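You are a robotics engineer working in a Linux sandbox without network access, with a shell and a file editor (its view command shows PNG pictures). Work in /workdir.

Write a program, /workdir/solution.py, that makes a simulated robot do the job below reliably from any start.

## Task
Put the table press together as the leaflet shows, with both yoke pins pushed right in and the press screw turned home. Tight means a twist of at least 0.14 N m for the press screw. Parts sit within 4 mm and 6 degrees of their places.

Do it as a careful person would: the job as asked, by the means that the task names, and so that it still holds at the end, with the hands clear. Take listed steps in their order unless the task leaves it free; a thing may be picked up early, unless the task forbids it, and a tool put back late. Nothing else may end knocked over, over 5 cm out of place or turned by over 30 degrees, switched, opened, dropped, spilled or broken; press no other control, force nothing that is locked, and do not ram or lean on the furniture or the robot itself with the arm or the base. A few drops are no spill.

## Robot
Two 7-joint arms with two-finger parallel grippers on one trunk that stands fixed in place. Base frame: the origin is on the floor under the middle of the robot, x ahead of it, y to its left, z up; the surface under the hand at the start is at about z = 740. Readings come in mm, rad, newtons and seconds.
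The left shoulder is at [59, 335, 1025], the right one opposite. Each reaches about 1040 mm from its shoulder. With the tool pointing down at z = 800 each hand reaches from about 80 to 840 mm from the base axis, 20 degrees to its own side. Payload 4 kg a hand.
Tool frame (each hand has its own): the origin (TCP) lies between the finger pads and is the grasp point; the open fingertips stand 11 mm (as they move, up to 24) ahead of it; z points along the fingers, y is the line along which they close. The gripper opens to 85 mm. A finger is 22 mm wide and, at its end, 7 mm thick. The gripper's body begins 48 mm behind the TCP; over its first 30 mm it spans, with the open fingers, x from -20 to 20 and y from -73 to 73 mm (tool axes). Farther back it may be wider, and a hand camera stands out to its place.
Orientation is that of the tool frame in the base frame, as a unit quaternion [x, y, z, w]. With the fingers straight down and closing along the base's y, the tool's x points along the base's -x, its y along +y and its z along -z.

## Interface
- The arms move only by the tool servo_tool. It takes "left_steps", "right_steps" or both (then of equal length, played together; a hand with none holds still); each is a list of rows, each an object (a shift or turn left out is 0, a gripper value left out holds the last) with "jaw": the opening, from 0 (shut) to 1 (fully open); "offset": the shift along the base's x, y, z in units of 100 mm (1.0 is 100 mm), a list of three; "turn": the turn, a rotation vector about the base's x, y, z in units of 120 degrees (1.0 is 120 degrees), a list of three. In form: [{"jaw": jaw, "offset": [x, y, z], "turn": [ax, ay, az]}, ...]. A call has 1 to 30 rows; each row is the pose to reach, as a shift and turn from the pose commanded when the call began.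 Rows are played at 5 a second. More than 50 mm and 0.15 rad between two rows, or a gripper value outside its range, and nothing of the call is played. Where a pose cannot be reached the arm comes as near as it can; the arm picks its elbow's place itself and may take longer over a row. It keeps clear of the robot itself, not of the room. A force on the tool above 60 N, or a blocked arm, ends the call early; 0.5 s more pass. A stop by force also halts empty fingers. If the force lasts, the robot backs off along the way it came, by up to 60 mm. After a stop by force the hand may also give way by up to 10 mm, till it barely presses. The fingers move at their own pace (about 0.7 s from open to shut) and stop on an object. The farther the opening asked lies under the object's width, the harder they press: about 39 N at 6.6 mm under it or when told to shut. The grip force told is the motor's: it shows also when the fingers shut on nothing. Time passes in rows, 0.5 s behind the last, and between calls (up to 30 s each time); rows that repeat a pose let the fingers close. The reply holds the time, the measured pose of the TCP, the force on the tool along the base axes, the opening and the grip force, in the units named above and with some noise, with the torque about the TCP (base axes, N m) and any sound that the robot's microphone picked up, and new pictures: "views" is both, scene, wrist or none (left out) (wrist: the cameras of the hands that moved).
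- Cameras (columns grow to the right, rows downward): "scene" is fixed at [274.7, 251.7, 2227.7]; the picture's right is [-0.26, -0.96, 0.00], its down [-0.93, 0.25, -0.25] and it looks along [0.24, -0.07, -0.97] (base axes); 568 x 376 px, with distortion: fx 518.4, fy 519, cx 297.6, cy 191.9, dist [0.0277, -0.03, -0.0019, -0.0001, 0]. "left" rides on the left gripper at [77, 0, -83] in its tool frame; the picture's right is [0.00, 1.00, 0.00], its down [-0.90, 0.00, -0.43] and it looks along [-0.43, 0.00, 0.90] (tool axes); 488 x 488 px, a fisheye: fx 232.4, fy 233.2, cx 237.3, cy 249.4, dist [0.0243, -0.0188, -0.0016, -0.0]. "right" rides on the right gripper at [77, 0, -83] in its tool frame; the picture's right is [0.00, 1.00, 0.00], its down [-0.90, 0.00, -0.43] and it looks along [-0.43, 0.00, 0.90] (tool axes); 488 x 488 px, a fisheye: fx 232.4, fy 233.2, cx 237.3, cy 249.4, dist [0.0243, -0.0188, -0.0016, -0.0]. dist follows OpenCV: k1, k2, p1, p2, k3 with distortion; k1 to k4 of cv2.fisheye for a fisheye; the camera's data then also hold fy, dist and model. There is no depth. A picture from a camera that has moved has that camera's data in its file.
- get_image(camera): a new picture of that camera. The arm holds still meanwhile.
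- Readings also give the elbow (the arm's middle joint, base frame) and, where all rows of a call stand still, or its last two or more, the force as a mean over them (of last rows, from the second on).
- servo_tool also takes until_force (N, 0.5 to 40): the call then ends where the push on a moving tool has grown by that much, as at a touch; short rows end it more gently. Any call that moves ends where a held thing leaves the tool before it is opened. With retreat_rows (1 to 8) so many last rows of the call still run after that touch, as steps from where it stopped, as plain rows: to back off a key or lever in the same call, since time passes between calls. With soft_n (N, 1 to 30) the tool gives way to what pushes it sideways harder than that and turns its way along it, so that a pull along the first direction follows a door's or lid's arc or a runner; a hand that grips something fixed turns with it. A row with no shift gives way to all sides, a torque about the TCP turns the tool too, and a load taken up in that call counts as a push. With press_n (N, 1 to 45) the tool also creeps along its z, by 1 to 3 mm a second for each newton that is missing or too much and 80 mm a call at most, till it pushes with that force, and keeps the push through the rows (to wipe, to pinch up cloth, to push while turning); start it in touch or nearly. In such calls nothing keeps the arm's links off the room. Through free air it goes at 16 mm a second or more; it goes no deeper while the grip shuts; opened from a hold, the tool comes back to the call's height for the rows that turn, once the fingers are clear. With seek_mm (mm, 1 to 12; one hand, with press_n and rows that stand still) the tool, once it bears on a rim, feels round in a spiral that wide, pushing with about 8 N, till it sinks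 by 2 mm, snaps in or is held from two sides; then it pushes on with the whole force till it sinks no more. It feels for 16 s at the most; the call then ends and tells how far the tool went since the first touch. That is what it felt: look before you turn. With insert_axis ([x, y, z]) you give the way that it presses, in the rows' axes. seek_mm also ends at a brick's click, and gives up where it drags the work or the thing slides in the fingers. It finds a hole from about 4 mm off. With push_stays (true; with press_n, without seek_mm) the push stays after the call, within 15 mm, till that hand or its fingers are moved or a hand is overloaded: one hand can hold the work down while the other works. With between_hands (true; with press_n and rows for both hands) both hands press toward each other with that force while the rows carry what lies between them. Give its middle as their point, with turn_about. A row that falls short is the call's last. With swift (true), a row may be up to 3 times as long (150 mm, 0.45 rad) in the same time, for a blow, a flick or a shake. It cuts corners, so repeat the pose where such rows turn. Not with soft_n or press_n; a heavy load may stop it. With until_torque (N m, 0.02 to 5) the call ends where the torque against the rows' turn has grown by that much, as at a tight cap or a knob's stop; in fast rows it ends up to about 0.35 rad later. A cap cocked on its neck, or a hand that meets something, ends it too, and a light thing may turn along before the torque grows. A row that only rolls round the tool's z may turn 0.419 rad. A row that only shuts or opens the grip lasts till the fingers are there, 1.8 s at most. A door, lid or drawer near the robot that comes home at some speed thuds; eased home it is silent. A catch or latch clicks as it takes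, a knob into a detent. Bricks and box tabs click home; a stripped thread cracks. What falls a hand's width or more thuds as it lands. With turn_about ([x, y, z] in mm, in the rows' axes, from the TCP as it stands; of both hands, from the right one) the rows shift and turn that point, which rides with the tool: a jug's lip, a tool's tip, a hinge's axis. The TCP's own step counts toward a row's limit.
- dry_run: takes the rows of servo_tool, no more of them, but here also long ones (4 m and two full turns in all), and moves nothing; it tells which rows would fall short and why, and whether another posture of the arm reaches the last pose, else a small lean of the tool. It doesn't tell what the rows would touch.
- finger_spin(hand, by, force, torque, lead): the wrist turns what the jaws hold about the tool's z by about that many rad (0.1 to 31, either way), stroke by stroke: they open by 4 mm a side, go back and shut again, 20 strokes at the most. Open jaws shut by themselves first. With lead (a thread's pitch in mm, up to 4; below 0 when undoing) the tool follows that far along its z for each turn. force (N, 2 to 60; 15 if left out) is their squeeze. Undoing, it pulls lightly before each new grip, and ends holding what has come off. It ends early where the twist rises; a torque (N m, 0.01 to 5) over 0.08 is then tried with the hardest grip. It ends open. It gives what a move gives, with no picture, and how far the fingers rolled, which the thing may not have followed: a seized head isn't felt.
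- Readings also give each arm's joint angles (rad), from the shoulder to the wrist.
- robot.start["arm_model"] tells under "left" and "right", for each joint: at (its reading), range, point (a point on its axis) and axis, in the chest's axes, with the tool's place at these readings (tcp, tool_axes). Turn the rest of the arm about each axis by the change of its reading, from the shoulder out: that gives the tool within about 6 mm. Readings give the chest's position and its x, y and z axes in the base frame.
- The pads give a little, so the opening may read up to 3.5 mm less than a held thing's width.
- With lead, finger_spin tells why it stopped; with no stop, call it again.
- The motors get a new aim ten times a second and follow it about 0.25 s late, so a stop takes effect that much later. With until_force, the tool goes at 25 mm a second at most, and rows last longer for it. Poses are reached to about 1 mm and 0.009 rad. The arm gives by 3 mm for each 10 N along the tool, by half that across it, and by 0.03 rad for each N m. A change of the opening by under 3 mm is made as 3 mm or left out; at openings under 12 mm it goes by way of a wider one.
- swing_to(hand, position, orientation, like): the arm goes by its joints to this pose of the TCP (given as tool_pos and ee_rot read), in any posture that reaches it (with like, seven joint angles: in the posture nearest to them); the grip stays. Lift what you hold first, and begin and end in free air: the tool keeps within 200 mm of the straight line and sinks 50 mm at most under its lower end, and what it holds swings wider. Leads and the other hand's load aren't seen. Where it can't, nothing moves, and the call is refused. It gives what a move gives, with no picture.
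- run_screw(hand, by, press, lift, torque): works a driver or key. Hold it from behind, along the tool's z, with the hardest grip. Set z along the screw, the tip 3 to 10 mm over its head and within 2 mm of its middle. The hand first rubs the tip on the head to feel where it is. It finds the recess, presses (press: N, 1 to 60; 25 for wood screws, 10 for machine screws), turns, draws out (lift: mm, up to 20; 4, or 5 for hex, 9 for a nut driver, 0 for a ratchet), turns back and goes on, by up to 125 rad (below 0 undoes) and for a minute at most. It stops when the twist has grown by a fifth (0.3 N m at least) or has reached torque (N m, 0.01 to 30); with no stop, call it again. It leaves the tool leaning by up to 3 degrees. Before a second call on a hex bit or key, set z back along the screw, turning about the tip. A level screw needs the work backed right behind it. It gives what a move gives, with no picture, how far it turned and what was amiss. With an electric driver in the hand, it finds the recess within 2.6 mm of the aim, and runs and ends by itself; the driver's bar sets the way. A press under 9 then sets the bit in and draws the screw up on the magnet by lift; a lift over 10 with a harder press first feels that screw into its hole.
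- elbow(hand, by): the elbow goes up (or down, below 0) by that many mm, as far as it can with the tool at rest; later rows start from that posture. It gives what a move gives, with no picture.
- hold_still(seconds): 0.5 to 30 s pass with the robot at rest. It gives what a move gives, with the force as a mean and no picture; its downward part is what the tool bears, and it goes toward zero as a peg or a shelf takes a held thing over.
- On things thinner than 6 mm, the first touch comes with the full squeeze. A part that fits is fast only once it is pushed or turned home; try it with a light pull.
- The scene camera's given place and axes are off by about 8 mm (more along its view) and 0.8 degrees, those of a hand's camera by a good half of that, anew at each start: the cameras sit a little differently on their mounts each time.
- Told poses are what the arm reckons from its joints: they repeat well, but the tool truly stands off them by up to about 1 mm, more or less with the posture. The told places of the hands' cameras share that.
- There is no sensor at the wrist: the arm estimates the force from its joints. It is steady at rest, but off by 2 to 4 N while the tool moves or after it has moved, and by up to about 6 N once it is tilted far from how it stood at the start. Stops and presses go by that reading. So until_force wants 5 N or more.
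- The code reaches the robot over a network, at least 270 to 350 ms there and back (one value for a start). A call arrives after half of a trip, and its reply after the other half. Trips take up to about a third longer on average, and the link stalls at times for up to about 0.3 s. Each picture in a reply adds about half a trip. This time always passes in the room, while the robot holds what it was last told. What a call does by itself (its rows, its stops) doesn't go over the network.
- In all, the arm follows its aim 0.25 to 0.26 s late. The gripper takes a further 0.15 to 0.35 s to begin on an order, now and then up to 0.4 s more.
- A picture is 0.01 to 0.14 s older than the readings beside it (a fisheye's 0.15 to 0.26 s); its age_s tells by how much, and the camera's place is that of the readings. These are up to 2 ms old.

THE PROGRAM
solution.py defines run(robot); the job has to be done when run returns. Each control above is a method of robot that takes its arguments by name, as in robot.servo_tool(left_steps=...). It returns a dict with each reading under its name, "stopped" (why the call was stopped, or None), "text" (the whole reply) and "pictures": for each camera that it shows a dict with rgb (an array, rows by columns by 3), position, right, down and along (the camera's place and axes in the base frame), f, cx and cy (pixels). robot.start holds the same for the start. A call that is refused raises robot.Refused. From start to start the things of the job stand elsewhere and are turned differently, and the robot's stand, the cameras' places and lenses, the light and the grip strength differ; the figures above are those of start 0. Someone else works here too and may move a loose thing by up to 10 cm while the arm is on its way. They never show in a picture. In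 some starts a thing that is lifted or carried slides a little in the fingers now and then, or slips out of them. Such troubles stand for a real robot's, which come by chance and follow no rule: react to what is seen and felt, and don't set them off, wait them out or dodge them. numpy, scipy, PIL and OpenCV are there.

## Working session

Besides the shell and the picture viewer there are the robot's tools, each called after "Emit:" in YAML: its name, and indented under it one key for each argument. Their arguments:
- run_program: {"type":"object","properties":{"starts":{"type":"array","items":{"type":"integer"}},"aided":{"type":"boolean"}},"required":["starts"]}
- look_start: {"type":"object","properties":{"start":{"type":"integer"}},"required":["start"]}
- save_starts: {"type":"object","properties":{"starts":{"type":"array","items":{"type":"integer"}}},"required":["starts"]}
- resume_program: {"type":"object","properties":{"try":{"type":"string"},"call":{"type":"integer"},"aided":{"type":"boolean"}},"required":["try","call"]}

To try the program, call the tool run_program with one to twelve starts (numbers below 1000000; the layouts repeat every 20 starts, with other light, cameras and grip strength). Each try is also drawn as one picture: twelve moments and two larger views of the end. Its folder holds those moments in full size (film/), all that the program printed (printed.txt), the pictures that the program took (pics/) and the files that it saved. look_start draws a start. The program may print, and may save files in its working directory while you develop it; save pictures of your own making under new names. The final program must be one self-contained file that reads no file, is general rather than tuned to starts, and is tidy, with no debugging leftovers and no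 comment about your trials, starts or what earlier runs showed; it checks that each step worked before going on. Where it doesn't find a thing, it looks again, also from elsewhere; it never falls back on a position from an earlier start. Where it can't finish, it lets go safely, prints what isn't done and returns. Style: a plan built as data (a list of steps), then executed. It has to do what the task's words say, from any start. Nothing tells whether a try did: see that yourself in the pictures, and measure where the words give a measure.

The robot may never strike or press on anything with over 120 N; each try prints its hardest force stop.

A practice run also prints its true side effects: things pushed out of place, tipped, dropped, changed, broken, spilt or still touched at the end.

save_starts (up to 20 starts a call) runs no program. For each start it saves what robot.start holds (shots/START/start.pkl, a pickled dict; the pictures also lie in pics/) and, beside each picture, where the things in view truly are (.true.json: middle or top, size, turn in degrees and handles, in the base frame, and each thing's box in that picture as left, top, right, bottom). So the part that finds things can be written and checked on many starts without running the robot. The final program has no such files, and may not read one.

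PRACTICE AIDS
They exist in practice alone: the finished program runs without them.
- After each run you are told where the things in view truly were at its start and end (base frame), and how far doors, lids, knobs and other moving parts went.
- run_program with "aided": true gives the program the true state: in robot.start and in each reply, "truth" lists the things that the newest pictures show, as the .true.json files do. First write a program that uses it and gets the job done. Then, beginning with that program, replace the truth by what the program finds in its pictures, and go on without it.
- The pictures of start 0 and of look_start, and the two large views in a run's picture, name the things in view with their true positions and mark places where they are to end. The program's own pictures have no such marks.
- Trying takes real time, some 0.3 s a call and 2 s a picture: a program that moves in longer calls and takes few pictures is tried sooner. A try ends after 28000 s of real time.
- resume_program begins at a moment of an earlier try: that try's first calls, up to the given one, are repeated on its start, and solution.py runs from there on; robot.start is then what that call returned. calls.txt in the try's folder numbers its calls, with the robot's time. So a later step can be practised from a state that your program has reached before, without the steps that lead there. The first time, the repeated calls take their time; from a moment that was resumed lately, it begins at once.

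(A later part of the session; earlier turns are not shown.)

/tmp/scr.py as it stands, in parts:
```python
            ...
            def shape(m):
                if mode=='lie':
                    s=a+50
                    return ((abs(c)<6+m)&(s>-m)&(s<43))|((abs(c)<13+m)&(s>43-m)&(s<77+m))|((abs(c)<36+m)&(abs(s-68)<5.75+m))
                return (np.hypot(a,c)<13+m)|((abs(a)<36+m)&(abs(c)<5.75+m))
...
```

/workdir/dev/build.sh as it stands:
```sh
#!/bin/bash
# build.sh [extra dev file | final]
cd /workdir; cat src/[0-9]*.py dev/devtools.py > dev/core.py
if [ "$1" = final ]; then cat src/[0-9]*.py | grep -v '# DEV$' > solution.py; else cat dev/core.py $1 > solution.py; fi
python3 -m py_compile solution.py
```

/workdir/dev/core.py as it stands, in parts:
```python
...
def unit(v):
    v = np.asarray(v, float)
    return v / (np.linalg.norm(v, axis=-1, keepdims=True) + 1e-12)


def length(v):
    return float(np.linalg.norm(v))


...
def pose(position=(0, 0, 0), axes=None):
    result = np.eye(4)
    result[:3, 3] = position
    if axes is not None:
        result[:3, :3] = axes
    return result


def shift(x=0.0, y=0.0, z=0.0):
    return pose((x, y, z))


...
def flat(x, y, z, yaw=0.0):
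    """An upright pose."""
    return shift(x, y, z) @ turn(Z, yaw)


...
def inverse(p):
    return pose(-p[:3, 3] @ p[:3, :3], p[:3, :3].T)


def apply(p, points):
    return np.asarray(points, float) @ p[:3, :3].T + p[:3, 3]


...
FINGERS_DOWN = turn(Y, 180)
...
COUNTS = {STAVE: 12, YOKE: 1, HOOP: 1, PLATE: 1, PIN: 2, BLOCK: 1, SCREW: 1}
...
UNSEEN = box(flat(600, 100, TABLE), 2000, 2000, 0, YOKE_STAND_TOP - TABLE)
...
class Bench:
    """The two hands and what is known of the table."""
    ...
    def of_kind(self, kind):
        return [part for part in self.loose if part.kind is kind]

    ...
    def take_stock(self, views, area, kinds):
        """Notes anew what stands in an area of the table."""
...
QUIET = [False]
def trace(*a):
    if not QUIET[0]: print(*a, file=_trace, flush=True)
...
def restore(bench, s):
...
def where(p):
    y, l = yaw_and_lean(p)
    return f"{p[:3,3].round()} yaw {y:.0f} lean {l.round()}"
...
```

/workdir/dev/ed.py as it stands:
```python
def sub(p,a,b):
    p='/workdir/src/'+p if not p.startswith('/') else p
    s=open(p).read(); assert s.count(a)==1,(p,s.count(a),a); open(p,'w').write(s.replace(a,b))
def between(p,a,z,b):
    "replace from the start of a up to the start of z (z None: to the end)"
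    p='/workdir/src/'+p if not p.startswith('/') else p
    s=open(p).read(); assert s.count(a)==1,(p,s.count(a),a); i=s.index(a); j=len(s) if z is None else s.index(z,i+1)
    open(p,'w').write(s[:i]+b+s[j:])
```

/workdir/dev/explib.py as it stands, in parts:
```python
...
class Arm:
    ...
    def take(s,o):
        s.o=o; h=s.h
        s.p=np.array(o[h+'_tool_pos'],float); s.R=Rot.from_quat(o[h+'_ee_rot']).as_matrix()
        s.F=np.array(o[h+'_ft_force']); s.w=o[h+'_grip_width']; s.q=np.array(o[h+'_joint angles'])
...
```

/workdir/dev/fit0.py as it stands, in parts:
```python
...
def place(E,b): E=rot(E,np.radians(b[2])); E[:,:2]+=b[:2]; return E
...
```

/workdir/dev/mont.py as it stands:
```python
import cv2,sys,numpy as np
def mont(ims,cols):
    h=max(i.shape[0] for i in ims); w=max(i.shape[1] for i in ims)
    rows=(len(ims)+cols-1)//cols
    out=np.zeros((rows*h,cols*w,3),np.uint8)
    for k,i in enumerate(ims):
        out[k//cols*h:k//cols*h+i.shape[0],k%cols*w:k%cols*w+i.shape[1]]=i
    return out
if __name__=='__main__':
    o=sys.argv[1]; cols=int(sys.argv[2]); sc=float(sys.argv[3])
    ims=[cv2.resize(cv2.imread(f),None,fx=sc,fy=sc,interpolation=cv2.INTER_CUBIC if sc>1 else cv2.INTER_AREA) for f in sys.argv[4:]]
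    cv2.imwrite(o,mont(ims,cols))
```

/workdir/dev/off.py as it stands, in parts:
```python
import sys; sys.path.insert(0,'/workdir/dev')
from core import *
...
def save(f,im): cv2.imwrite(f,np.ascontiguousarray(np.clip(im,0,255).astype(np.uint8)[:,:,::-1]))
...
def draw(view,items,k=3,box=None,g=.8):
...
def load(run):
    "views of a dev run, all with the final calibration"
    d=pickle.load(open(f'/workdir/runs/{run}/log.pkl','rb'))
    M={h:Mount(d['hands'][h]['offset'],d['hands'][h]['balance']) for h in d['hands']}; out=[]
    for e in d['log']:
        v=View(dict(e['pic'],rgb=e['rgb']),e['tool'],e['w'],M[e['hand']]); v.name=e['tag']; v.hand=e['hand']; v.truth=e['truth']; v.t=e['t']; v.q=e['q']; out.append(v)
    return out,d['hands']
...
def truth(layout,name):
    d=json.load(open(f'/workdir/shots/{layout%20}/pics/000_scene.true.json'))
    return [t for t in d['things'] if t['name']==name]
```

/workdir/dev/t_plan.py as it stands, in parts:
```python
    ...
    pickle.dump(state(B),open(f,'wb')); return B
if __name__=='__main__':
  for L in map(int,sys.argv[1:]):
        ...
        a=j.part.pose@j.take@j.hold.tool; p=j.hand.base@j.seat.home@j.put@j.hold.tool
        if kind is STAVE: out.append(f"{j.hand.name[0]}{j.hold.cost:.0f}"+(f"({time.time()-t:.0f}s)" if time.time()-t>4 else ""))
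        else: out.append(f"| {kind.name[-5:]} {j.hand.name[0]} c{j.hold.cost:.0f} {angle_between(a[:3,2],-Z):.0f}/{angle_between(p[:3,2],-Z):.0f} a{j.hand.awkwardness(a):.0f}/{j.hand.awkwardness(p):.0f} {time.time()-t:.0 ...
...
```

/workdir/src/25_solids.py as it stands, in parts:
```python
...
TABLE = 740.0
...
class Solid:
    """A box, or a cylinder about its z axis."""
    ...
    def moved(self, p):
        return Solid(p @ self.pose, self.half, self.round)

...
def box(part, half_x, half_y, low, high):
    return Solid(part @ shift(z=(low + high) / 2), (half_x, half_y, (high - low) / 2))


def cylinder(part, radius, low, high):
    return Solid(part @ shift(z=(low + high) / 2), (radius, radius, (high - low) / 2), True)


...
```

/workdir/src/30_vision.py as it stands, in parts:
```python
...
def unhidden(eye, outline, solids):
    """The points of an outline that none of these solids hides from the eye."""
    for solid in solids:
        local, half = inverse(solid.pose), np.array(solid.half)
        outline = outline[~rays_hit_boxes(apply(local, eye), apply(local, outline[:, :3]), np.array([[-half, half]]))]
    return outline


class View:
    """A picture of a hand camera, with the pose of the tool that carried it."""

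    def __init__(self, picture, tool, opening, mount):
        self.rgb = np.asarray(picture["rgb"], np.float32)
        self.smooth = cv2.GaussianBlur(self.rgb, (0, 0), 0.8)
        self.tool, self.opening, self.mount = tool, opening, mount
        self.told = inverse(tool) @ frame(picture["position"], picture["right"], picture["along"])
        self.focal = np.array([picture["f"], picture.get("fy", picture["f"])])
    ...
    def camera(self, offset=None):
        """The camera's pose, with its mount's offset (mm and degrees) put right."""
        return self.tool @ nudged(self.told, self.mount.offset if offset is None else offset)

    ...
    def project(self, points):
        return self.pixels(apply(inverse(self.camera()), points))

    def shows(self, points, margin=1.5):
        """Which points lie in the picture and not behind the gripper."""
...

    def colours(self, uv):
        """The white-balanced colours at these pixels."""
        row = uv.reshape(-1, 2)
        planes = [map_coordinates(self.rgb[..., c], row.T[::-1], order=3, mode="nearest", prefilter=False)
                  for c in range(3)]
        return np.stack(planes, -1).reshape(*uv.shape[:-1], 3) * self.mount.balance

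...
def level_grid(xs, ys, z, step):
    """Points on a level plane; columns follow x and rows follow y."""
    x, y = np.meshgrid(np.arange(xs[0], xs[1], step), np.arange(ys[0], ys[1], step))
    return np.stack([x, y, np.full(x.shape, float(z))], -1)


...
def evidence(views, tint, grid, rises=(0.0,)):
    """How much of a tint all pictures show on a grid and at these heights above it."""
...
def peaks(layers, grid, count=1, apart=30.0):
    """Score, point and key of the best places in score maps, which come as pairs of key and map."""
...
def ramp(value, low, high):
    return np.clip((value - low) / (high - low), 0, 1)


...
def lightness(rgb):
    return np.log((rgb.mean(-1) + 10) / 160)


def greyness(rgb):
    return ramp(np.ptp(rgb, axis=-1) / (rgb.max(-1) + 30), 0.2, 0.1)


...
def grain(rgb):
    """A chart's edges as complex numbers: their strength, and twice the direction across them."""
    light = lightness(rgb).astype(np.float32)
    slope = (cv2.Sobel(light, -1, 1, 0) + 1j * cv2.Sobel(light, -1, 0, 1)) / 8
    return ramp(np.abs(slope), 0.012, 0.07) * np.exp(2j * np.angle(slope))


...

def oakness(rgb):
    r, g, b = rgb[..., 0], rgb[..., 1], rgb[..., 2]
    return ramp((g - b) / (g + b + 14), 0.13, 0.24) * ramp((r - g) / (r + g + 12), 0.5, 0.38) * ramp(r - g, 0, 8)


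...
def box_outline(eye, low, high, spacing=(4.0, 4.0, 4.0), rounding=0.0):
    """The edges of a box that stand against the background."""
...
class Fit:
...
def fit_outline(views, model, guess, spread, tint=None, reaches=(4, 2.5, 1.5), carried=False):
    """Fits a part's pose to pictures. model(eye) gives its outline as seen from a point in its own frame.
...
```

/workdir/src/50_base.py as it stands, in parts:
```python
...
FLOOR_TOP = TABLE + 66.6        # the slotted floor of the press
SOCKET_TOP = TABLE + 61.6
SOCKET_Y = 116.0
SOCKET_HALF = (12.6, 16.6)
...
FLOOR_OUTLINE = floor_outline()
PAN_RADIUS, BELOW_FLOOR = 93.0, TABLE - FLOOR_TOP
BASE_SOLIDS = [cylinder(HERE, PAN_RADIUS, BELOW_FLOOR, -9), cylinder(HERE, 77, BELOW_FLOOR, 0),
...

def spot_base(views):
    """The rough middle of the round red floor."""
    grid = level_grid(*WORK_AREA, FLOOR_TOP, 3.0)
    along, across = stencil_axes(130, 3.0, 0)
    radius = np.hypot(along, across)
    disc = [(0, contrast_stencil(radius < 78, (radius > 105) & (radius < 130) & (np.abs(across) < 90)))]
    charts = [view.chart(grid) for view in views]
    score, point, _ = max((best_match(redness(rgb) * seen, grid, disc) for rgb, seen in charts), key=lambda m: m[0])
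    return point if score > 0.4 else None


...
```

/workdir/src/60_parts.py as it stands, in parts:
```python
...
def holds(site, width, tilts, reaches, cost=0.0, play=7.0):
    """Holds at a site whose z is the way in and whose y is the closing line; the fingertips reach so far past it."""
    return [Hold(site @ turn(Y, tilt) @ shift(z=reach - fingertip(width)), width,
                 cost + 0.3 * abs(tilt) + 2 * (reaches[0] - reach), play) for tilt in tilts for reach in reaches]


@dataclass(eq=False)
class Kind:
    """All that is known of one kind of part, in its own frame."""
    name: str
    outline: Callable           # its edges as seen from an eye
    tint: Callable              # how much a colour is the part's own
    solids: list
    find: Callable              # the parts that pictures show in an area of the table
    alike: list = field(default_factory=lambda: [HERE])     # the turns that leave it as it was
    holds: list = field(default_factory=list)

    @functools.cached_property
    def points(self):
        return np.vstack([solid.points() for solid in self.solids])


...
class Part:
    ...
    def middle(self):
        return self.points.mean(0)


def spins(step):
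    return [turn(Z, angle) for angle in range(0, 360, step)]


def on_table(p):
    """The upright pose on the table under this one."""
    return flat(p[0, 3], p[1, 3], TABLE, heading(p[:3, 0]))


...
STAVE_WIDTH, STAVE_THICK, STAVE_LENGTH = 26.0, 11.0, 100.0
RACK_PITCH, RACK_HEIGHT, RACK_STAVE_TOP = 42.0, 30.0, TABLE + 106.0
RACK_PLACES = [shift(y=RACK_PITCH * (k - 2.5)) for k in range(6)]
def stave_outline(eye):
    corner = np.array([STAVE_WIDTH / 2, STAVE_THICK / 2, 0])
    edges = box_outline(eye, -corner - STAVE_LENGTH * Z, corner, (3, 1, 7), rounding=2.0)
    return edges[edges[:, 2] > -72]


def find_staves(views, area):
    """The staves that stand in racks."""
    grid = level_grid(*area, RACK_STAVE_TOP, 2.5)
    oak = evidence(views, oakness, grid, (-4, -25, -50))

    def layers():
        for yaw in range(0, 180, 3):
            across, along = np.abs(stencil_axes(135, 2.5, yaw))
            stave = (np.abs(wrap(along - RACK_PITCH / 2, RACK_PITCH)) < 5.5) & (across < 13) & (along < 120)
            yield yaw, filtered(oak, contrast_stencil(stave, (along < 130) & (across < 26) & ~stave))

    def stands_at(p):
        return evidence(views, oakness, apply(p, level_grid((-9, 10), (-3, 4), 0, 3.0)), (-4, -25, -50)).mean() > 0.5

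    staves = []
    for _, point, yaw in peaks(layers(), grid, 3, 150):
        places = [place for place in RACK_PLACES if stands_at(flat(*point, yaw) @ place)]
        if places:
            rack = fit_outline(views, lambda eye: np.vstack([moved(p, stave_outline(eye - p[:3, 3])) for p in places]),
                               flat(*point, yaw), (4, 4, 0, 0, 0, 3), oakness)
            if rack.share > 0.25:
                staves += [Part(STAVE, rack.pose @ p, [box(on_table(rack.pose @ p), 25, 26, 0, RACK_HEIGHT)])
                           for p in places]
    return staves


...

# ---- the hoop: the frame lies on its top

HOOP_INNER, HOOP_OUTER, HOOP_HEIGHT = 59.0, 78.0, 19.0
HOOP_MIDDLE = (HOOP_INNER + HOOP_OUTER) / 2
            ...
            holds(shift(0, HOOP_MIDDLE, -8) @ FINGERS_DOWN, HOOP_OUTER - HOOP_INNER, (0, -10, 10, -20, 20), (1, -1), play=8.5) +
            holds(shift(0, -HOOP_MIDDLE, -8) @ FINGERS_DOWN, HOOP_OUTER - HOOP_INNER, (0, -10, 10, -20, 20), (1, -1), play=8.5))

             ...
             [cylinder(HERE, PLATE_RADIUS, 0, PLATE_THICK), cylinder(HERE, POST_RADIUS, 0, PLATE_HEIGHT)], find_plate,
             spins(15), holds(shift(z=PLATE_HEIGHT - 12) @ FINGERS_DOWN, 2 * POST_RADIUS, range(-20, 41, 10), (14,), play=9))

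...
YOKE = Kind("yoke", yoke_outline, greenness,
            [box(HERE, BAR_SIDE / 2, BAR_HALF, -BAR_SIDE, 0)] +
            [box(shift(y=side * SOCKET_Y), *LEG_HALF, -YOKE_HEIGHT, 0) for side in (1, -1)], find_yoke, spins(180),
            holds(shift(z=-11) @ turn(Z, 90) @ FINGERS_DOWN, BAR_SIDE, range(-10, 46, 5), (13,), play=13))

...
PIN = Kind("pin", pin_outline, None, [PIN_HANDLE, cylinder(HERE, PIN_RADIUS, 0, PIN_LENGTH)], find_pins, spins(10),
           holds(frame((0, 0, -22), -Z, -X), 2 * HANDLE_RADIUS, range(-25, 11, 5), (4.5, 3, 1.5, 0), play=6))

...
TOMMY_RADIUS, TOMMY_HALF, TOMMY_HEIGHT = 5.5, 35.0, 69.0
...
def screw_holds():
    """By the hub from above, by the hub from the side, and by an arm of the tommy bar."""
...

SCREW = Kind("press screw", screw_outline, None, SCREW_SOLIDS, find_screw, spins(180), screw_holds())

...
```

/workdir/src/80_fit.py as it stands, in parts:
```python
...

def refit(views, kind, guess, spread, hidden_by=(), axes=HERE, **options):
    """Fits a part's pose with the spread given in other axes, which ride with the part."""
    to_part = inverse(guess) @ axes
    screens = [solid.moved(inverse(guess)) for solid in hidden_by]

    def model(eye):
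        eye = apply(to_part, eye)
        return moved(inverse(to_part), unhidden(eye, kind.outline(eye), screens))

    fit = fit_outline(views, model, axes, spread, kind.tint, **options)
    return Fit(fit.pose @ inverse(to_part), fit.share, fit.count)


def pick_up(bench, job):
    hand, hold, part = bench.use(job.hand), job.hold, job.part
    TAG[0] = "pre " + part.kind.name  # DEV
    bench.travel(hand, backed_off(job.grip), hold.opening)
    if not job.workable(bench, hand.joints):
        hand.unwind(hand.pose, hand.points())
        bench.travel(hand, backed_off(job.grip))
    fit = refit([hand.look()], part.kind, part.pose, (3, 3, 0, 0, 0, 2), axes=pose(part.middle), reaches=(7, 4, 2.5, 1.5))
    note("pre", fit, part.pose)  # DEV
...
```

View /workdir/v/a.png

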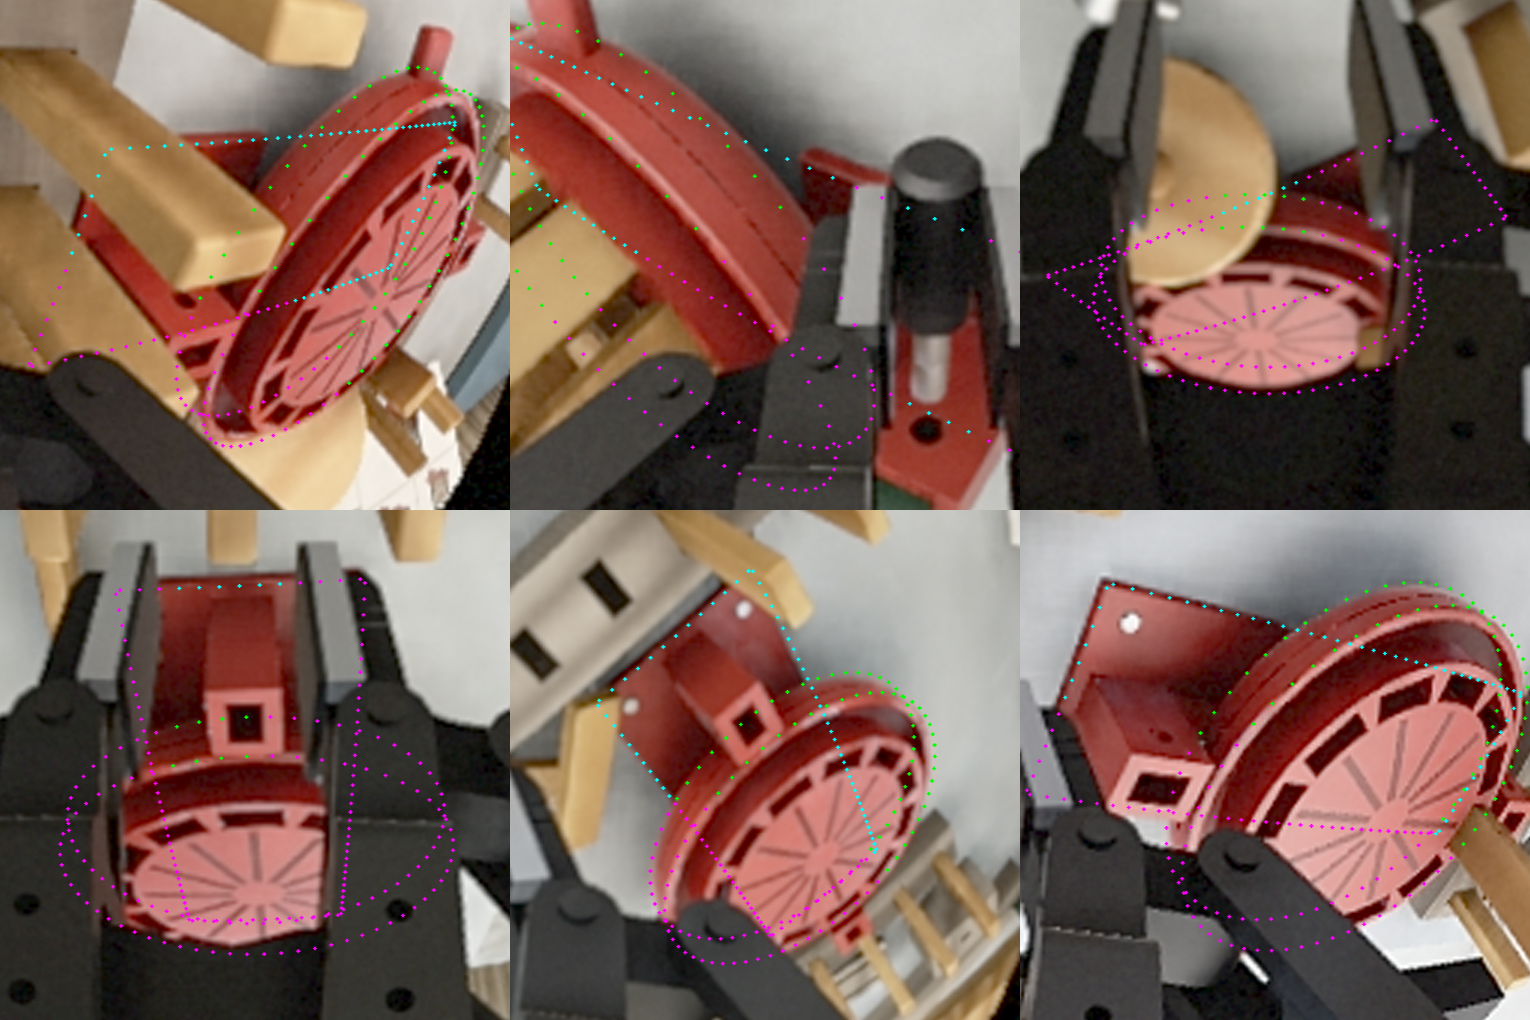

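```bash
cd /workdir && cp -r src /tmp/src_ctx4 && mkdir -p bak && cp -r src bak/src_ctx4 && cat > /tmp/e.py <<'E'
import sys; sys.path.insert(0,'/workdir/dev')
from ed import *
sub('25_solids.py','''    @functools.cached_property
    def bounds(self):''','''    def entry(self, eye, points):
        """At what share of the way from the eye to each point the solid begins; infinite where it is missed."""
        way = (points - eye) @ self.pose[:3, :3]
        eye, way = apply(inverse(self.pose), eye), np.where(np.abs(way) < 1e-9, 1e-9, way)
        middle, half = -eye / way, self.half / np.abs(way)
        if self.round:
            square = (way[:, :2] ** 2).sum(1, keepdims=True)
            middle[:, :2] = -way[:, :2] @ eye[:2, None] / square
            half[:, :2] = np.sqrt((middle[:, :1] ** 2 - (eye[:2] @ eye[:2] - self.half[0] ** 2) / square).clip(0))
        enter, leave = (middle - half).max(1), (middle + half).min(1)
        return np.where((enter < leave) & (leave > 0), enter, np.inf)

    @functools.cached_property
    def bounds(self):''')
sub('25_solids.py','''    def points(self):
        """Points on its edges."""''','''    def grown(self, margin):
        return Solid(self.pose, tuple(np.add(self.half, margin)), self.round)

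    def points(self):
        """Points on its edges."""''')
between('30_vision.py','    for solid in solids:\n        local, half','class View:','''    for solid in solids:
        outline = outline[solid.entry(eye, outline[:, :3]) >= 1]
    return outline


''')
sub('30_vision.py','''    def colours(self, uv):''','''    def sight(self, solids, lookalikes):
        """For each pixel, how far the camera sees up to these solids; zero on the gripper and on lookalikes."""
        height, width = self.rgb.shape[:2]
        bent = (np.mgrid[0:width:2, 0:height:2].T.reshape(-1, 2) + 0.5 - self.centre) / self.focal
        angles = np.linspace(0, 1.6, 200)
        angle = np.interp(np.linalg.norm(bent, axis=1), angles * np.polyval([*self.bend[3::-1], 1.0], angles ** 2), angles)
        far = apply(self.camera(), 1000 * np.column_stack([unit(bent) * np.sin(angle)[:, None], np.cos(angle)]))
        share, eye = self.shows(far, margin=3).astype(float), self.eye
        for solid in solids:
            share = np.minimum(share, solid.entry(eye, far))
        for solid in lookalikes:
            share[solid.entry(eye, far) < 1] = 0
        return 1000 * share.reshape(height // 2, width // 2).repeat(2, 0).repeat(2, 1).astype(np.float32)

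    def colours(self, uv):''')
sub('30_vision.py','''def oakness(rgb):''','''def edginess(rgb):
    return cv2.GaussianBlur(np.abs(grain(rgb)), (0, 0), 0.8)


def glint(rgb):
    """Grey with much light and dark close together, as on chrome."""
    light = lightness(rgb).astype(np.float32)
    near = np.ones((7, 7), np.uint8)
    return ramp(cv2.dilate(light, near) - cv2.erode(light, near), 0.15, 0.7) * greyness(rgb)


def oakness(rgb):''')
between('50_base.py','PAN_RADIUS, BELOW_FLOOR =','def spot_base','''PAN_RADIUS, PAN_UNDERSIDE, BELOW_FLOOR = 92.0, -38.0, TABLE - FLOOR_TOP
BASE_SOLIDS = [cylinder(HERE, PAN_RADIUS, PAN_UNDERSIDE, -7), cylinder(HERE, 77, PAN_UNDERSIDE, 0),
               cylinder(HERE, 50, BELOW_FLOOR, 0), box(shift(x=-100), 16, 12, PAN_UNDERSIDE - 6, -9),
               box(HERE, 50, 140, BELOW_FLOOR, BELOW_FLOOR + 9),
               *[box(shift(y=side * SOCKET_Y), *SOCKET_HALF, BELOW_FLOOR, SOCKET_TOP - FLOOR_TOP) for side in (1, -1)]]


''')
E
python3 /tmp/e.py
cat > src/65_stray.py <<'E'


# ---------------------------------------------------------------- parts that lie anyhow

VOXEL, HIGHEST_STRAY, UNSURE = 3.0, 200.0, 0.3


class Carving:
    """For each voxel over an area of the table, how well all pictures agree that it looks like a kind of part."""

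    def __init__(self, views, area, cue, solids, lookalikes):
        layers = [level_grid(*area, z, VOXEL) for z in np.arange(TABLE + 1, TABLE + HIGHEST_STRAY, VOXEL)]
        self.voxels = np.array(layers, np.float32).transpose(2, 1, 0, 3)
        total, count = 0.0, 0
        for view in views:
            planes = np.dstack([cue(view.smooth * view.mount.balance), view.sight(solids, lookalikes)]).astype(np.float32)
            uv = view.project(self.voxels).astype(np.float32).reshape(len(self.voxels), -1, 2)
            value, sight = cv2.remap(planes, uv, None, cv2.INTER_LINEAR).reshape(*self.voxels.shape[:3], 2).T
            seen = np.linalg.norm(self.voxels - view.eye, axis=-1).T < sight + 2
            total, count = total + seen * np.log(value + 0.1), count + seen
        self.values = (np.exp((total + 0.7 * np.log(UNSURE + 0.1)) / (count + 0.7)) - 0.1).T.copy()
        likely = np.flatnonzero(self.values > UNSURE / 2)
        points = self.voxels.reshape(-1, 3)[likely]
        for solid in solids:
            near = np.flatnonzero(((points > solid.bounds[0]) & (points < solid.bounds[1])).all(1))
            self.values.flat[likely[near[solid.distance(points[near]) < -2]]] = 0

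    def at(self, points):
        index = np.rint((points - self.voxels[0, 0, 0]) / VOXEL).astype(int)
        inside = ((index >= 0) & (index < self.values.shape)).all(-1)
        return inside * self.values.take(np.ravel_multi_index(np.moveaxis(index, -1, 0), self.values.shape, "clip"))


def likely_poses(kind, carving, count=8):
    """Poses of a part that suit the carving, by hill climbing from many random ones."""
    random = np.random.default_rng(0)
    probes, weights = kind.probes[:, :3] - kind.middle, kind.probes[:, 3] / kind.probes[:, 3].clip(0).sum()

    def scores(middles, axes):
        return carving.at(middles[..., None, :] + probes @ axes.swapaxes(-1, -2)) @ weights

    def turns(vectors):
        return Rotation.from_rotvec(vectors.reshape(-1, 3), degrees=True).as_matrix().reshape(*vectors.shape, 3)

    odds, many = (carving.values.ravel().astype(float) - UNSURE).clip(0) ** 4 + 1e-30, 120000
    axes = turns(random.uniform(0, 360, (many, 1)) * Z) @ turns(random.normal(0, 30, (many, 3)) * random.random((many, 1)))
    axes = axes @ random.choice(np.array(kind.rests)[:, :3, :3], many)
    middles = carving.voxels.reshape(-1, 3)[random.choice(len(odds), many, p=odds / odds.sum())]
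    middles = middles - (axes @ random.choice(probes[weights > 0], many)[..., None])[..., 0]
    best = np.argsort(-scores(middles, axes))[:600]
    middles, axes, each = middles[best], axes[best], np.arange(len(best))
    for stride in np.geomspace(7, 0.7, 16):
        steps = random.normal(0, stride, (len(each), 14, 6)) * (np.arange(14) > 0)[:, None]
        middles = middles[:, None] + steps[..., :3]
        axes = turns(steps[..., 3:] * 50 / np.abs(probes).max()) @ axes[:, None]
        best = scores(middles, axes).argmax(1)
        middles, axes = middles[each, best], axes[each, best]
    found = []
    for k in np.argsort(-scores(middles, axes)):
        guess = pose(middles[k], axes[k]) @ shift(*-kind.middle)
        if len(found) < count and all(kind.distance(guess, other) > 12 for other in found):
            found.append(guess)
    return found


def find_strays(kind, views, area, solids, lookalikes):
    """The parts of a kind that pictures show in any pose among the known solids, the surest first."""
    carving = Carving(views, area, kind.cue, solids, [solid.grown(3) for solid in lookalikes])
    fits = []
    for guess in likely_poses(kind, carving):
        fits.append(refit(views, kind, guess, (3, 3, 3, 4, 6, 6), solids, guess @ shift(*kind.middle), reaches=(5, 3.5, 2.5, 1.5)))
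    fits.sort(key=lambda fit: -fit.count * fit.share)
    trace("     stray", kind.name, *[f"{f.share:.2f}/{f.count} {apply(f.pose, kind.middle).round()}" for f in fits[:3]])  # DEV
    STRAY_FITS[:] = fits  # DEV
    return [Part(kind, fit.pose) for fit in fits if fit.share > 0.4 and fit.count > 25]
STRAY_FITS = []  # DEV
E
cat > /tmp/e.py <<'E'
import sys; sys.path.insert(0,'/workdir/dev')
from ed import *
f='60_parts.py'
between(f,'''    find: Callable              # the parts''','''@dataclass(eq=False)
class Part''','''    find: Callable              # the parts that pictures show, as they are laid out, in an area of the table
    alike: list = field(default_factory=lambda: [HERE])     # the turns that leave it as it was
    holds: list = field(default_factory=list)               # those that are fit for putting it in
    rough_holds: list = field(default_factory=list)         # those that only serve to set it down elsewhere
    rests: list = field(default_factory=list)               # the turns in which it may lie; it is set down in the first
    cue: Callable = None                                    # what gives it away in a picture
    probes: np.ndarray = None                               # points where the cue shows (+1) or does not (-1)

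    @functools.cached_property
    def points(self):
        return np.vstack([solid.points() for solid in self.solids])

    @functools.cached_property
    def middle(self):
        return (self.points.min(0) + self.points.max(0)) / 2

    def distance(self, a, b):
        """How far the part's points are apart between two poses, at most."""
        return min(np.linalg.norm(apply(a @ like, self.points[::7]) - apply(b, self.points[::7]), axis=1).max()
                   for like in self.alike)


''')
sub(f,'''        return self.points.mean(0)
''','''        return apply(self.pose, self.kind.middle)


def refit(views, kind, guess, spread, hidden_by=(), axes=HERE, **options):
    """Fits a part's pose with the spread given in other axes, which ride with the part."""
    to_part = inverse(guess) @ axes
    screens = [solid.moved(inverse(guess)) for solid in hidden_by]

    def model(eye):
        eye = apply(to_part, eye)
        return moved(inverse(to_part), unhidden(eye, kind.outline(eye), screens))

    fit = fit_outline(views, model, axes, spread, kind.tint, **options)
    return Fit(fit.pose @ inverse(to_part), fit.share, fit.count)


def lattice(xs, ys, zs, weight=1.0):
    return np.array(list(itertools.product(xs, ys, zs, [weight])), float)


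def ring(radius, z, count, weight=1.0):
    return np.array([(*turn(Z, angle)[:2, 0] * radius, z, weight) for angle in np.arange(count) * 360 / count])
''')
between('80_fit.py','def refit(','def pick_up','')
between(f,'''    edges = box_outline(eye, -corner''','''def find_staves''','''    return box_outline(eye, -corner - STAVE_LENGTH * Z, corner, (3, 1, 6), rounding=2.0)


''')
between(f,'''    def stands_at(p):''','''# ---- the hoop''','''    def in_rack(top):
        return box(on_table(top), 25, 26, 0, RACK_HEIGHT)

    def outline_above_rack(eye, places):
        edges = np.vstack([moved(place, stave_outline(eye - place[:3, 3])) for place in places])
        return edges[edges[:, 2] > -72]

    def stands_at(top):
        return evidence(views, oakness, apply(top, level_grid((-9, 10), (-3, 4), 0, 3.0)), (-4, -25, -50)).mean() > 0.5

    found = []
    for _, point, yaw in peaks(layers(), grid, 3, 150):
        places = [place for place in RACK_PLACES if stands_at(flat(*point, yaw) @ place)]
        if places:
            rack = fit_outline(views, lambda eye: outline_above_rack(eye, places), flat(*point, yaw), (4, 4, 0, 0, 0, 3), oakness)
            tops = [rack.pose @ place for place in places]
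            fits = [fit_outline(views, lambda eye: outline_above_rack(eye, [HERE]), top, (2, 2, 0, 0, 0, 1), oakness)
                    for top in tops]
            trace("     rack", round(rack.share, 2), *[f"{f.share:.2f}" for f in fits], rack.pose[:2, 3].round())  # DEV
            if rack.share > 0.25:
                found += [(rack.count, Part(STAVE, fit.pose, [in_rack(fit.pose)])) for fit in fits if fit.share > 0.2]
    return [part for _, part in sorted(found, key=lambda pair: -pair[0])]


STAVE_FLIPS = [spin @ shift(z=-STAVE_LENGTH / 2) @ flip @ shift(z=STAVE_LENGTH / 2)
               for flip in (HERE, turn(X, 180)) for spin in spins(180)]
STAVE = Kind("stave", stave_outline, oakness, [box(HERE, STAVE_WIDTH / 2, STAVE_THICK / 2, -STAVE_LENGTH, 0)],
             find_staves, STAVE_FLIPS,
             holds(shift(z=-12) @ FINGERS_DOWN, STAVE_THICK, range(-20, 31, 10), (14,)) +
             holds(shift(z=-12) @ turn(Z, 90) @ FINGERS_DOWN, STAVE_WIDTH, range(-20, 31, 10), (14,), 200),
             rests=[HERE, turn(X, 90), turn(Y, 90)], cue=oakness, probes=lattice((-9, 9), (-3, 3), range(-95, 0, 15)))


''')
sub(f,'''(0, -10, 10, -20, 20), (1, -1), play=8.5))''','''(0, -10, 10, -20, 20), (1, -1), play=8.5),
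            rests=[HERE], cue=edginess,
            probes=np.vstack([ring(HOOP_INNER, 0, 18), ring(HOOP_OUTER, 0, 18), ring(HOOP_MIDDLE, 0, 18, -1.5)]))''')
sub(f,'''range(-20, 41, 10), (14,), play=9))''','''range(-20, 41, 10), (14,), play=9),
             rests=[HERE, turn(X, 118)], cue=oakness,
             probes=np.vstack([ring(48, 5, 12), ring(25, 5, 6), lattice((-6, 6), (-6, 6), (30, 55, 80))]))''')
sub(f,'''range(-10, 46, 5), (13,), play=13))''','''range(-10, 46, 5), (13,), play=13),
            rests=[turn(Y, 90), turn(Y, -90)], cue=greenness,
            probes=np.vstack([lattice((-6, 6), (-115, -75, -35, 35, 75, 115), (-17, -5)),
                              lattice((0,), (-121, -111, 111, 121), range(-170, -30, 27))]))''')
sub(f,'''(4.5, 3, 1.5, 0), play=6))''','''(4.5, 3, 1.5, 0), play=6),
           rests=[turn(Y, -90)], cue=blackness,
           probes=np.vstack([lattice((-4, 4), (-4, 4), (-36, -25, -15, -4)), lattice((0,), (0,), (-46, 6, 12), -1),
                             ring(13, -20, 6, -0.7)]))''')
sub(f,'''find_screw, spins(180), screw_holds())''','''find_screw, spins(180), screw_holds(),
             rests=[turn(X, 90), turn(X, -90), turn(Y, 90), HERE], cue=glint,
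             probes=np.vstack([lattice((0,), (0,), range(3, 45, 8)), lattice((-7, 7), (-7, 7), (50, 62, 75)),
                               lattice((-32, -25, -18, 18, 25, 32), (0,), (TOMMY_HEIGHT,)),
                               lattice((-24, 24), (0,), (20, 50), -1)]))''')
E
python3 /tmp/e.py; dev/build.sh
cat > dev/t_stray.py <<'E'
"t_stray.py kindword [starts]: the stray finder on the drop pictures"
import sys; sys.path.insert(0,'/workdir/dev')
from off import *
class Rb: pass
def cases(word,starts=None,batch='021'):
    for d in sorted(glob.glob(f'/workdir/runs/{batch}_*')):
        r=d.split('/')[-1]; n=int(r.split('start')[1])
        if starts and n not in starts: continue
        vs,H=load(r); P=pickle.load(open(d+'/log.pkl','rb'))['points']
        for p in P:
            if p['step'].startswith('drop') and p['step'].endswith(word):
                rb=Rb(); rb.start=pickle.load(open(f'/workdir/shots/{n%20}/start.pkl','rb')); B=Bench(rb); restore(B,p['state'])
                B.fixtures=[s for s in B.fixtures if not s.round]
                V=[v for v in vs if v.name==p['step']]
                if not V: continue
                T={}
                for v in V:
                    t=v.truth.get('things') or []
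                    for x in (t['things'] if isinstance(t,dict) else t): T[x['name'],tuple(np.round(np.array(x['centre'])/6))]=x
                kind=[k for k in COUNTS if k.name.endswith(word)][0]
                yield f"{n}.{p['step'].split()[1]}",B,kind,V,p['at'],[x for x in T.values() if x['name'].endswith(word)]
if __name__=='__main__':
  QUIET[0]=True; ims=[]; res={}
  for name,B,kind,V,at,T in cases(sys.argv[1],list(map(int,sys.argv[2:]))):
    t=time.time(); area=at[:2,None]+[-200,200]
    T=[x for x in T if not any(length(p.middle-x['centre'])<25 and x['tilt']<10+80*(kind is PIN) for p in B.of_kind(kind))]
    if kind is STAVE:
        B.take_stock(V,area,[STAVE]); T=[x for x in T if not any(length(p.middle-x['centre'])<8 for p in B.of_kind(kind))]
    solids=[s for s in B.solids() if s is not UNSEEN]
    like=[s for p in B.loose+B.fitted if p.kind.cue is kind.cue for s in p.solids]
    find_strays(kind,V,area,solids,like); F=list(core.STRAY_FITS)
    def err(f): return min([length(apply(f.pose,kind.middle)-x['centre']) for x in T],default=999)
    print(name,f"{time.time()-t:.0f}s",[(np.round(x['centre']).astype(int).tolist(),x['tilt']) for x in T][:3],'|',*[f"{f.share:.2f}/{f.count} e{err(f):.0f}" for f in F[:4]],flush=True)
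    res[name]=[(f.pose,f.share,f.count,err(f)) for f in F]
    v=max(V,key=lambda v:v.shows(apply(F[0].pose,kind.points)).mean())
    im=draw(v,[(F[0].pose,kind.outline)],k=2,box=130 if kind is not YOKE else 250); im=cv2.resize(im,(260,260),interpolation=cv2.INTER_AREA); cv2.putText(im,name,(5,20),0,.6,(255,255,0),2); ims.append(im)
  save(f'/workdir/v/s_{sys.argv[1]}.png',mont(ims,6)); pickle.dump(res,open(f'/tmp/stray_{sys.argv[1]}.pkl','wb'))
E
export OMP_NUM_THREADS=1 OPENBLAS_NUM_THREADS=1; (timeout 550 python3 dev/t_stray.py stave > /tmp/o1 2>&1 &) ; timeout 550 python3 dev/t_stray.py hoop; timeout 300 python3 dev/t_stray.py yoke; cat /tmp/o1
```

```text
20.5 6s [([531, 516, 749], 0)] | 0.65/441 e2 0.65/440 e2 0.63/429 e2 0.62/422 e2
21.5 6s [([448, 558, 749], 0)] | 0.67/459 e1 0.67/455 e1 0.66/453 e1 0.66/450 e1
22.5 5s [([405, 402, 749], 0)] | 0.65/425 e1 0.66/421 e1 0.65/425 e1 0.65/419 e1
23.5 5s [([584, 401, 805], 50)] | 0.39/237 e9 0.37/225 e9 0.30/172 e42 0.30/156 e65
25.5 5s [([539, 279, 765], 7)] | 0.58/311 e1 0.58/300 e1 0.58/300 e1 0.55/303 e1
26.5 5s [([468, 442, 816], 48)] | 0.36/207 e9 0.37/178 e172 0.36/177 e195 0.35/177 e58
28.5 5s [([437, 405, 749], 0)] | 0.69/469 e1 0.67/460 e2 0.67/459 e2 0.67/458 e1
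29.5 5s [([396, 470, 749], 0)] | 0.71/469 e1 0.70/462 e1 0.70/461 e1 0.69/457 e1
31.5 5s [([438, 507, 749], 0)] | 0.67/455 e2 0.66/450 e2 0.66/448 e2 0.66/447 e2
35.5 5s [([602, 385, 800], 41)] | 0.72/442 e2 0.32/175 e41 0.29/166 e31 0.29/163 e27
38.5 5s [([490, 316, 802], 134)] | 0.52/167 e203 0.50/143 e205 0.29/183 e175 0.31/159 e180
20.8 5s [] | 0.76/606 e999 0.76/604 e999 0.76/593 e999 0.76/590 e999
21.8 5s [([467, -88, 776], 95)] | 0.71/521 e1 0.71/523 e1 0.69/526 e1 0.68/526 e1
22.8 5s [] | 0.61/476 e999 0.61/474 e999 0.61/474 e999 0.61/473 e999
23.8 5s [] | 0.72/535 e999 0.73/533 e999 0.72/536 e999 0.71/538 e999
25.8 4s [] | 0.63/464 e999 0.64/457 e999 0.63/464 e999 0.62/466 e999
26.8 4s [] | 0.77/451 e999 0.77/451 e999 0.77/451 e999 0.77/450 e999
28.8 5s [] | 0.74/556 e999 0.73/562 e999 0.73/561 e999 0.72/561 e999
29.8 4s [] | 0.76/519 e999 0.73/524 e999 0.73/518 e999 0.71/525 e999
31.8 5s [] | 0.73/582 e999 0.73/581 e999 0.72/585 e999 0.73/581 e999
33.8 5s [] | 0.80/612 e999 0.80/613 e999 0.80/611 e999 0.80/611 e999
35.8 4s [] | 0.70/520 e999 0.71/504 e999 0.69/516 e999 0.69/512 e999
38.8 4s [] | 0.00/0 e999 0.00/0 e999 0.00/0 e999 0.00/0 e999
20.0 6s [] | 0.57/24 e999 0.75/18 e999 0.57/23 e999 0.42/13 e999
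20.2 5s [([661, 49, 751], 94), ([661, -32, 753], 90)] | 0.58/107 e2 0.55/102 e2 0.55/64 e9 0.45/65 e8
20.6 5s [([662, 55, 750], 94), ([656, 8, 760], 83), ([679, -33, 745], 90)] | 0.62/145 e1 0.62/143 e1 0.48/105 e9 0.40/92 e5
21.0 5s [([636, 323, 806], 32)] | 0.74/143 e2 0.52/103 e3 0.41/84 e5 0.41/71 e4
21.2 6s [([636, 323, 806], 32), ([622, 37, 769], 90)] | 0.69/143 e1 0.66/133 e1 0.51/102 e2 0.45/81 e11
22.0 5s [([553, -24, 753], 90)] | 0.90/209 e2 0.89/189 e2 0.87/189 e2 0.52/121 e11
22.2 5s [([345, -117, 745], 90), ([553, -24, 753], 90)] | 0.94/205 e1 0.89/205 e1 0.94/193 e1 0.95/179 e1
22.6 4s [([570, 141, 745], 90), ([345, -117, 745], 90), ([553, -24, 753], 90)] | 0.85/168 e2 0.96/130 e3 0.72/130 e1 0.59/126 e5
23.0 5s [([540, 389, 796], 0), ([487, 23, 814], 0)] | 0.35/23 e178 0.31/22 e195 0.28/19 e186 0.39/11 e205
23.2 6s [([540, 389, 796], 0), ([487, 23, 814], 0)] | 0.55/17 e342 0.34/21 e327 0.44/14 e334 0.27/17 e324
23.6 5s [([544, 388, 796], 6), ([487, 23, 814], 0), ([573, 233, 812], 90)] | 0.65/122 e0 0.50/114 e1 0.42/92 e4 0.39/88 e2
25.0 6s [([558, 191, 745], 90)] | 0.72/135 e1 0.57/117 e3 0.48/104 e11 0.53/89 e6
25.2 5s [([558, 191, 745], 90), ([525, 260, 777], 90)] | 0.51/115 e2 0.49/112 e3 0.48/107 e12 0.51/85 e1
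26.0 5s [([522, 31, 777], 90)] | 0.69/103 e1 0.53/72 e5 0.47/61 e12 0.44/60 e17
26.2 6s [([523, 31, 777], 90)] | 0.63/107 e1 0.65/104 e1 0.61/95 e1 0.43/74 e1
28.0 5s [] | 0.58/49 e999 0.44/37 e999 0.34/32 e999 0.32/30 e999
28.2 5s [([421, 216, 753], 90)] | 0.79/154 e1 0.79/154 e1 0.76/148 e1 0.73/141 e2
28.6 4s [([421, 216, 753], 90), ([497, 182, 745], 90), ([612, -84, 751], 95)] | 0.84/112 e2 0.60/72 e9 0.45/68 e16 0.38/57 e12
29.0 5s [([585, -3, 745], 90)] | 0.73/161 e4 0.69/154 e2 0.59/129 e5 0.61/121 e5
29.2 5s [([585, -3, 745], 90)] | 0.42/25 e464 0.32/24 e464 0.33/23 e464 0.31/22 e464
29.6 4s [([553, 288, 814], 0), ([585, -3, 745], 90)] | 0.31/54 e115 0.28/47 e115 0.25/41 e121 0.24/41 e118
31.0 5s [([364, 318, 745], 90)] | 0.86/171 e1 0.70/148 e3 0.68/144 e3 0.51/93 e12
```

```bash
cd /workdir && python3 - <<'E'
import sys; sys.path.insert(0,'/workdir/dev')
from ed import *
between('60_parts.py','''        """How far the part's points are apart''','''@dataclass(eq=False)
class Part''','''        """How far the part in one pose stands out of itself in another."""
        return np.min([solid.distance(apply(inverse(a) @ b, self.points)) for solid in self.solids], axis=0).max()


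''')
sub('65_stray.py','other) > 12 for','other) > 7 for')
E
dev/build.sh; export OMP_NUM_THREADS=1 OPENBLAS_NUM_THREADS=1; tail -n +23 /tmp/o1; (timeout 550 python3 dev/t_stray.py pin > /tmp/o2 2>&1 &) ; timeout 550 python3 dev/t_stray.py plate; timeout 300 python3 dev/t_stray.py screw; sleep 5; cat /tmp/o2
```

```text
31.2 5s [([364, 318, 745], 90), ([413, 280, 753], 96)] | 0.60/139 e2 0.62/130 e1 0.58/134 e1 0.52/121 e2
31.6 4s [([364, 318, 745], 90), ([413, 280, 753], 96), ([611, 217, 753], 90)] | 0.94/200 e1 0.40/54 e26 0.34/62 e9 0.32/53 e13
20.3 7s [([708, 513, 787], 0)] | 0.52/222 e11 0.50/216 e11 0.45/193 e16 0.45/192 e11
21.3 8s [([509, 321, 809], 56)] | 0.72/262 e3 0.69/241 e3 0.58/187 e1 0.51/185 e5
22.3 8s [([581, 387, 787], 0)] | 0.57/244 e10 0.54/229 e9 0.53/227 e10 0.50/213 e11
23.3 7s [([711, 536, 787], 0)] | 0.48/206 e11 0.47/202 e11 0.46/195 e14 0.45/193 e11
25.3 6s [([642, 76, 787], 0)] | 0.66/289 e1 0.46/198 e11 0.45/194 e9 0.45/193 e4
26.3 7s [([636, 251, 787], 0)] | 0.62/265 e1 0.52/223 e10 0.51/219 e7 0.49/208 e6
28.3 5s [([807, 148, 773], 119)] | 0.38/143 e307 0.35/137 e301 0.35/134 e304 0.35/132 e298
29.3 4s [([606, 392, 799], 16)] | 0.48/172 e12 0.45/167 e14 0.44/156 e12 0.43/154 e14
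31.3 5s [([571, 494, 773], 119)] | 0.29/96 e35 0.28/95 e40 0.26/84 e42 0.25/78 e40
33.3 5s [([537, 222, 772], 118)] | 0.64/232 e2 0.40/149 e11 0.41/141 e4 0.39/133 e6
35.3 5s [([688, 115, 787], 0)] | 0.49/207 e4 0.48/204 e7 0.45/190 e10 0.44/191 e11
38.3 5s [([583, 91, 809], 41)] | 0.65/245 e3 0.67/213 e2 0.61/233 e3 0.61/229 e3
20.7 4s [] | 0.47/137 e999 0.45/135 e999 0.47/126 e999 0.45/129 e999
21.7 5s [] | 0.44/261 e999 0.43/260 e999 0.53/208 e999 0.53/166 e999
22.7 4s [] | 0.69/273 e999 0.55/189 e999 0.48/199 e999 0.48/169 e999
23.7 4s [] | 0.54/371 e999 0.54/370 e999 0.53/367 e999 0.53/365 e999
25.7 5s [] | 0.54/360 e999 0.52/359 e999 0.54/346 e999 0.52/355 e999
26.7 4s [] | 0.57/386 e999 0.56/386 e999 0.56/386 e999 0.56/386 e999
28.7 4s [] | 0.60/418 e999 0.59/408 e999 0.58/403 e999 0.57/398 e999
29.7 4s [] | 0.48/277 e999 0.48/277 e999 0.45/268 e999 0.42/251 e999
31.7 4s [] | 0.56/386 e999 0.54/367 e999 0.49/338 e999 0.48/329 e999
33.7 5s [] | 0.53/266 e999 0.50/270 e999 0.50/254 e999 0.51/238 e999
35.7 4s [] | 0.65/434 e999 0.64/410 e999 0.62/380 e999 0.62/379 e999
20.1 7s [([555, -183, 758], 90), ([559, -144, 748], 90)] | 0.62/236 e3 0.44/146 e32 0.46/138 e33 0.40/127 e32
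21.1 6s [([349, 173, 748], 90), ([424, -181, 758], 90)] | 0.92/336 e1 0.70/249 e30 0.21/59 e159 0.20/58 e166
21.4 6s [([349, 173, 748], 90), ([378, 115, 748], 90)] | 0.92/339 e1 0.89/328 e2 0.83/283 e2 0.78/274 e3
22.1 6s [([401, -228, 758], 90), ([387, -178, 772], 90)] | 0.16/58 e222 0.15/57 e222 0.15/57 e220 0.15/57 e218
22.4 8s [([347, -141, 772], 90), ([388, -178, 772], 90)] | 0.74/264 e1 0.74/219 e28 0.56/192 e32 0.45/139 e32
23.1 9s [([574, -58, 748], 90), ([542, -171, 758], 90)] | 0.71/227 e3 0.66/212 e2 0.68/206 e31 0.65/212 e31
25.1 7s [([354, -6, 748], 90), ([393, -281, 758], 90)] | 0.84/311 e3 0.80/300 e2 0.74/260 e1 0.75/226 e32
25.4 5s [([354, -6, 748], 90), ([391, -163, 770], 137)] | 0.85/326 e3 0.83/319 e3 0.76/295 e2 0.71/245 e30
26.1 5s [([470, -55, 748], 90), ([451, -133, 758], 90)] | 0.80/274 e1 0.74/275 e2 0.73/274 e3 0.69/245 e33
26.4 5s [([470, -55, 748], 90), ([437, 67, 748], 90)] | 0.79/296 e1 0.74/288 e2 0.72/278 e2 0.58/226 e31
28.1 5s [([463, -259, 758], 90), ([249, 158, 8], 90)] | 0.31/68 e333 0.28/60 e335 0.26/62 e340 0.26/58 e332
28.4 4s [([467, -293, 760], 90), ([249, 158, 8], 90)] | 0.74/220 e3 0.75/210 e4 0.71/207 e2 0.73/199 e3
29.1 5s [([863, -989, 8], 90), ([348, -268, 758], 90)] | 0.09/35 e415 0.09/33 e425 0.08/32 e405 0.08/29 e406
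29.4 5s [([863, -989, 8], 90), ([393, -178, 748], 90)] | 0.70/212 e3 0.44/111 e9 0.38/114 e349 0.25/74 e264
31.1 5s [([478, -119, 758], 90), ([484, -70, 748], 90)] | 0.47/75 e309 0.25/77 e268 0.29/65 e298 0.26/51 e307
31.4 4s [([182, -213, 8], 90), ([487, -88, 748], 90)] | 0.73/227 e3 0.69/207 e3 0.72/195 e4 0.66/193 e2
33.1 5s [([337, -85, 758], 90), ([369, -126, 759], 86)] | 0.78/263 e2 0.07/21 e313 0.07/20 e315 0.07/19 e315
33.4 5s [([354, -119, 760], 90), ([383, -206, 748], 90)] | 0.76/272 e1 0.72/274 e33 0.70/266 e3 0.70/226 e3
35.1 4s [([500, -179, 758], 90), ([476, -121, 748], 90)] | 0.81/290 e2 0.80/288 e2 0.74/250 e2 0.64/246 e32
35.4 4s [([452, -31, 769], 132), ([476, -121, 748], 90)] | 0.72/253 e2 0.68/238 e4 0.64/243 e30 0.71/148 e4
```

```bash
cd /workdir && python3 dev/mont.py v/a.png 1 1 v/s_plate.png v/s_screw.png
```

```text
(no output)
```

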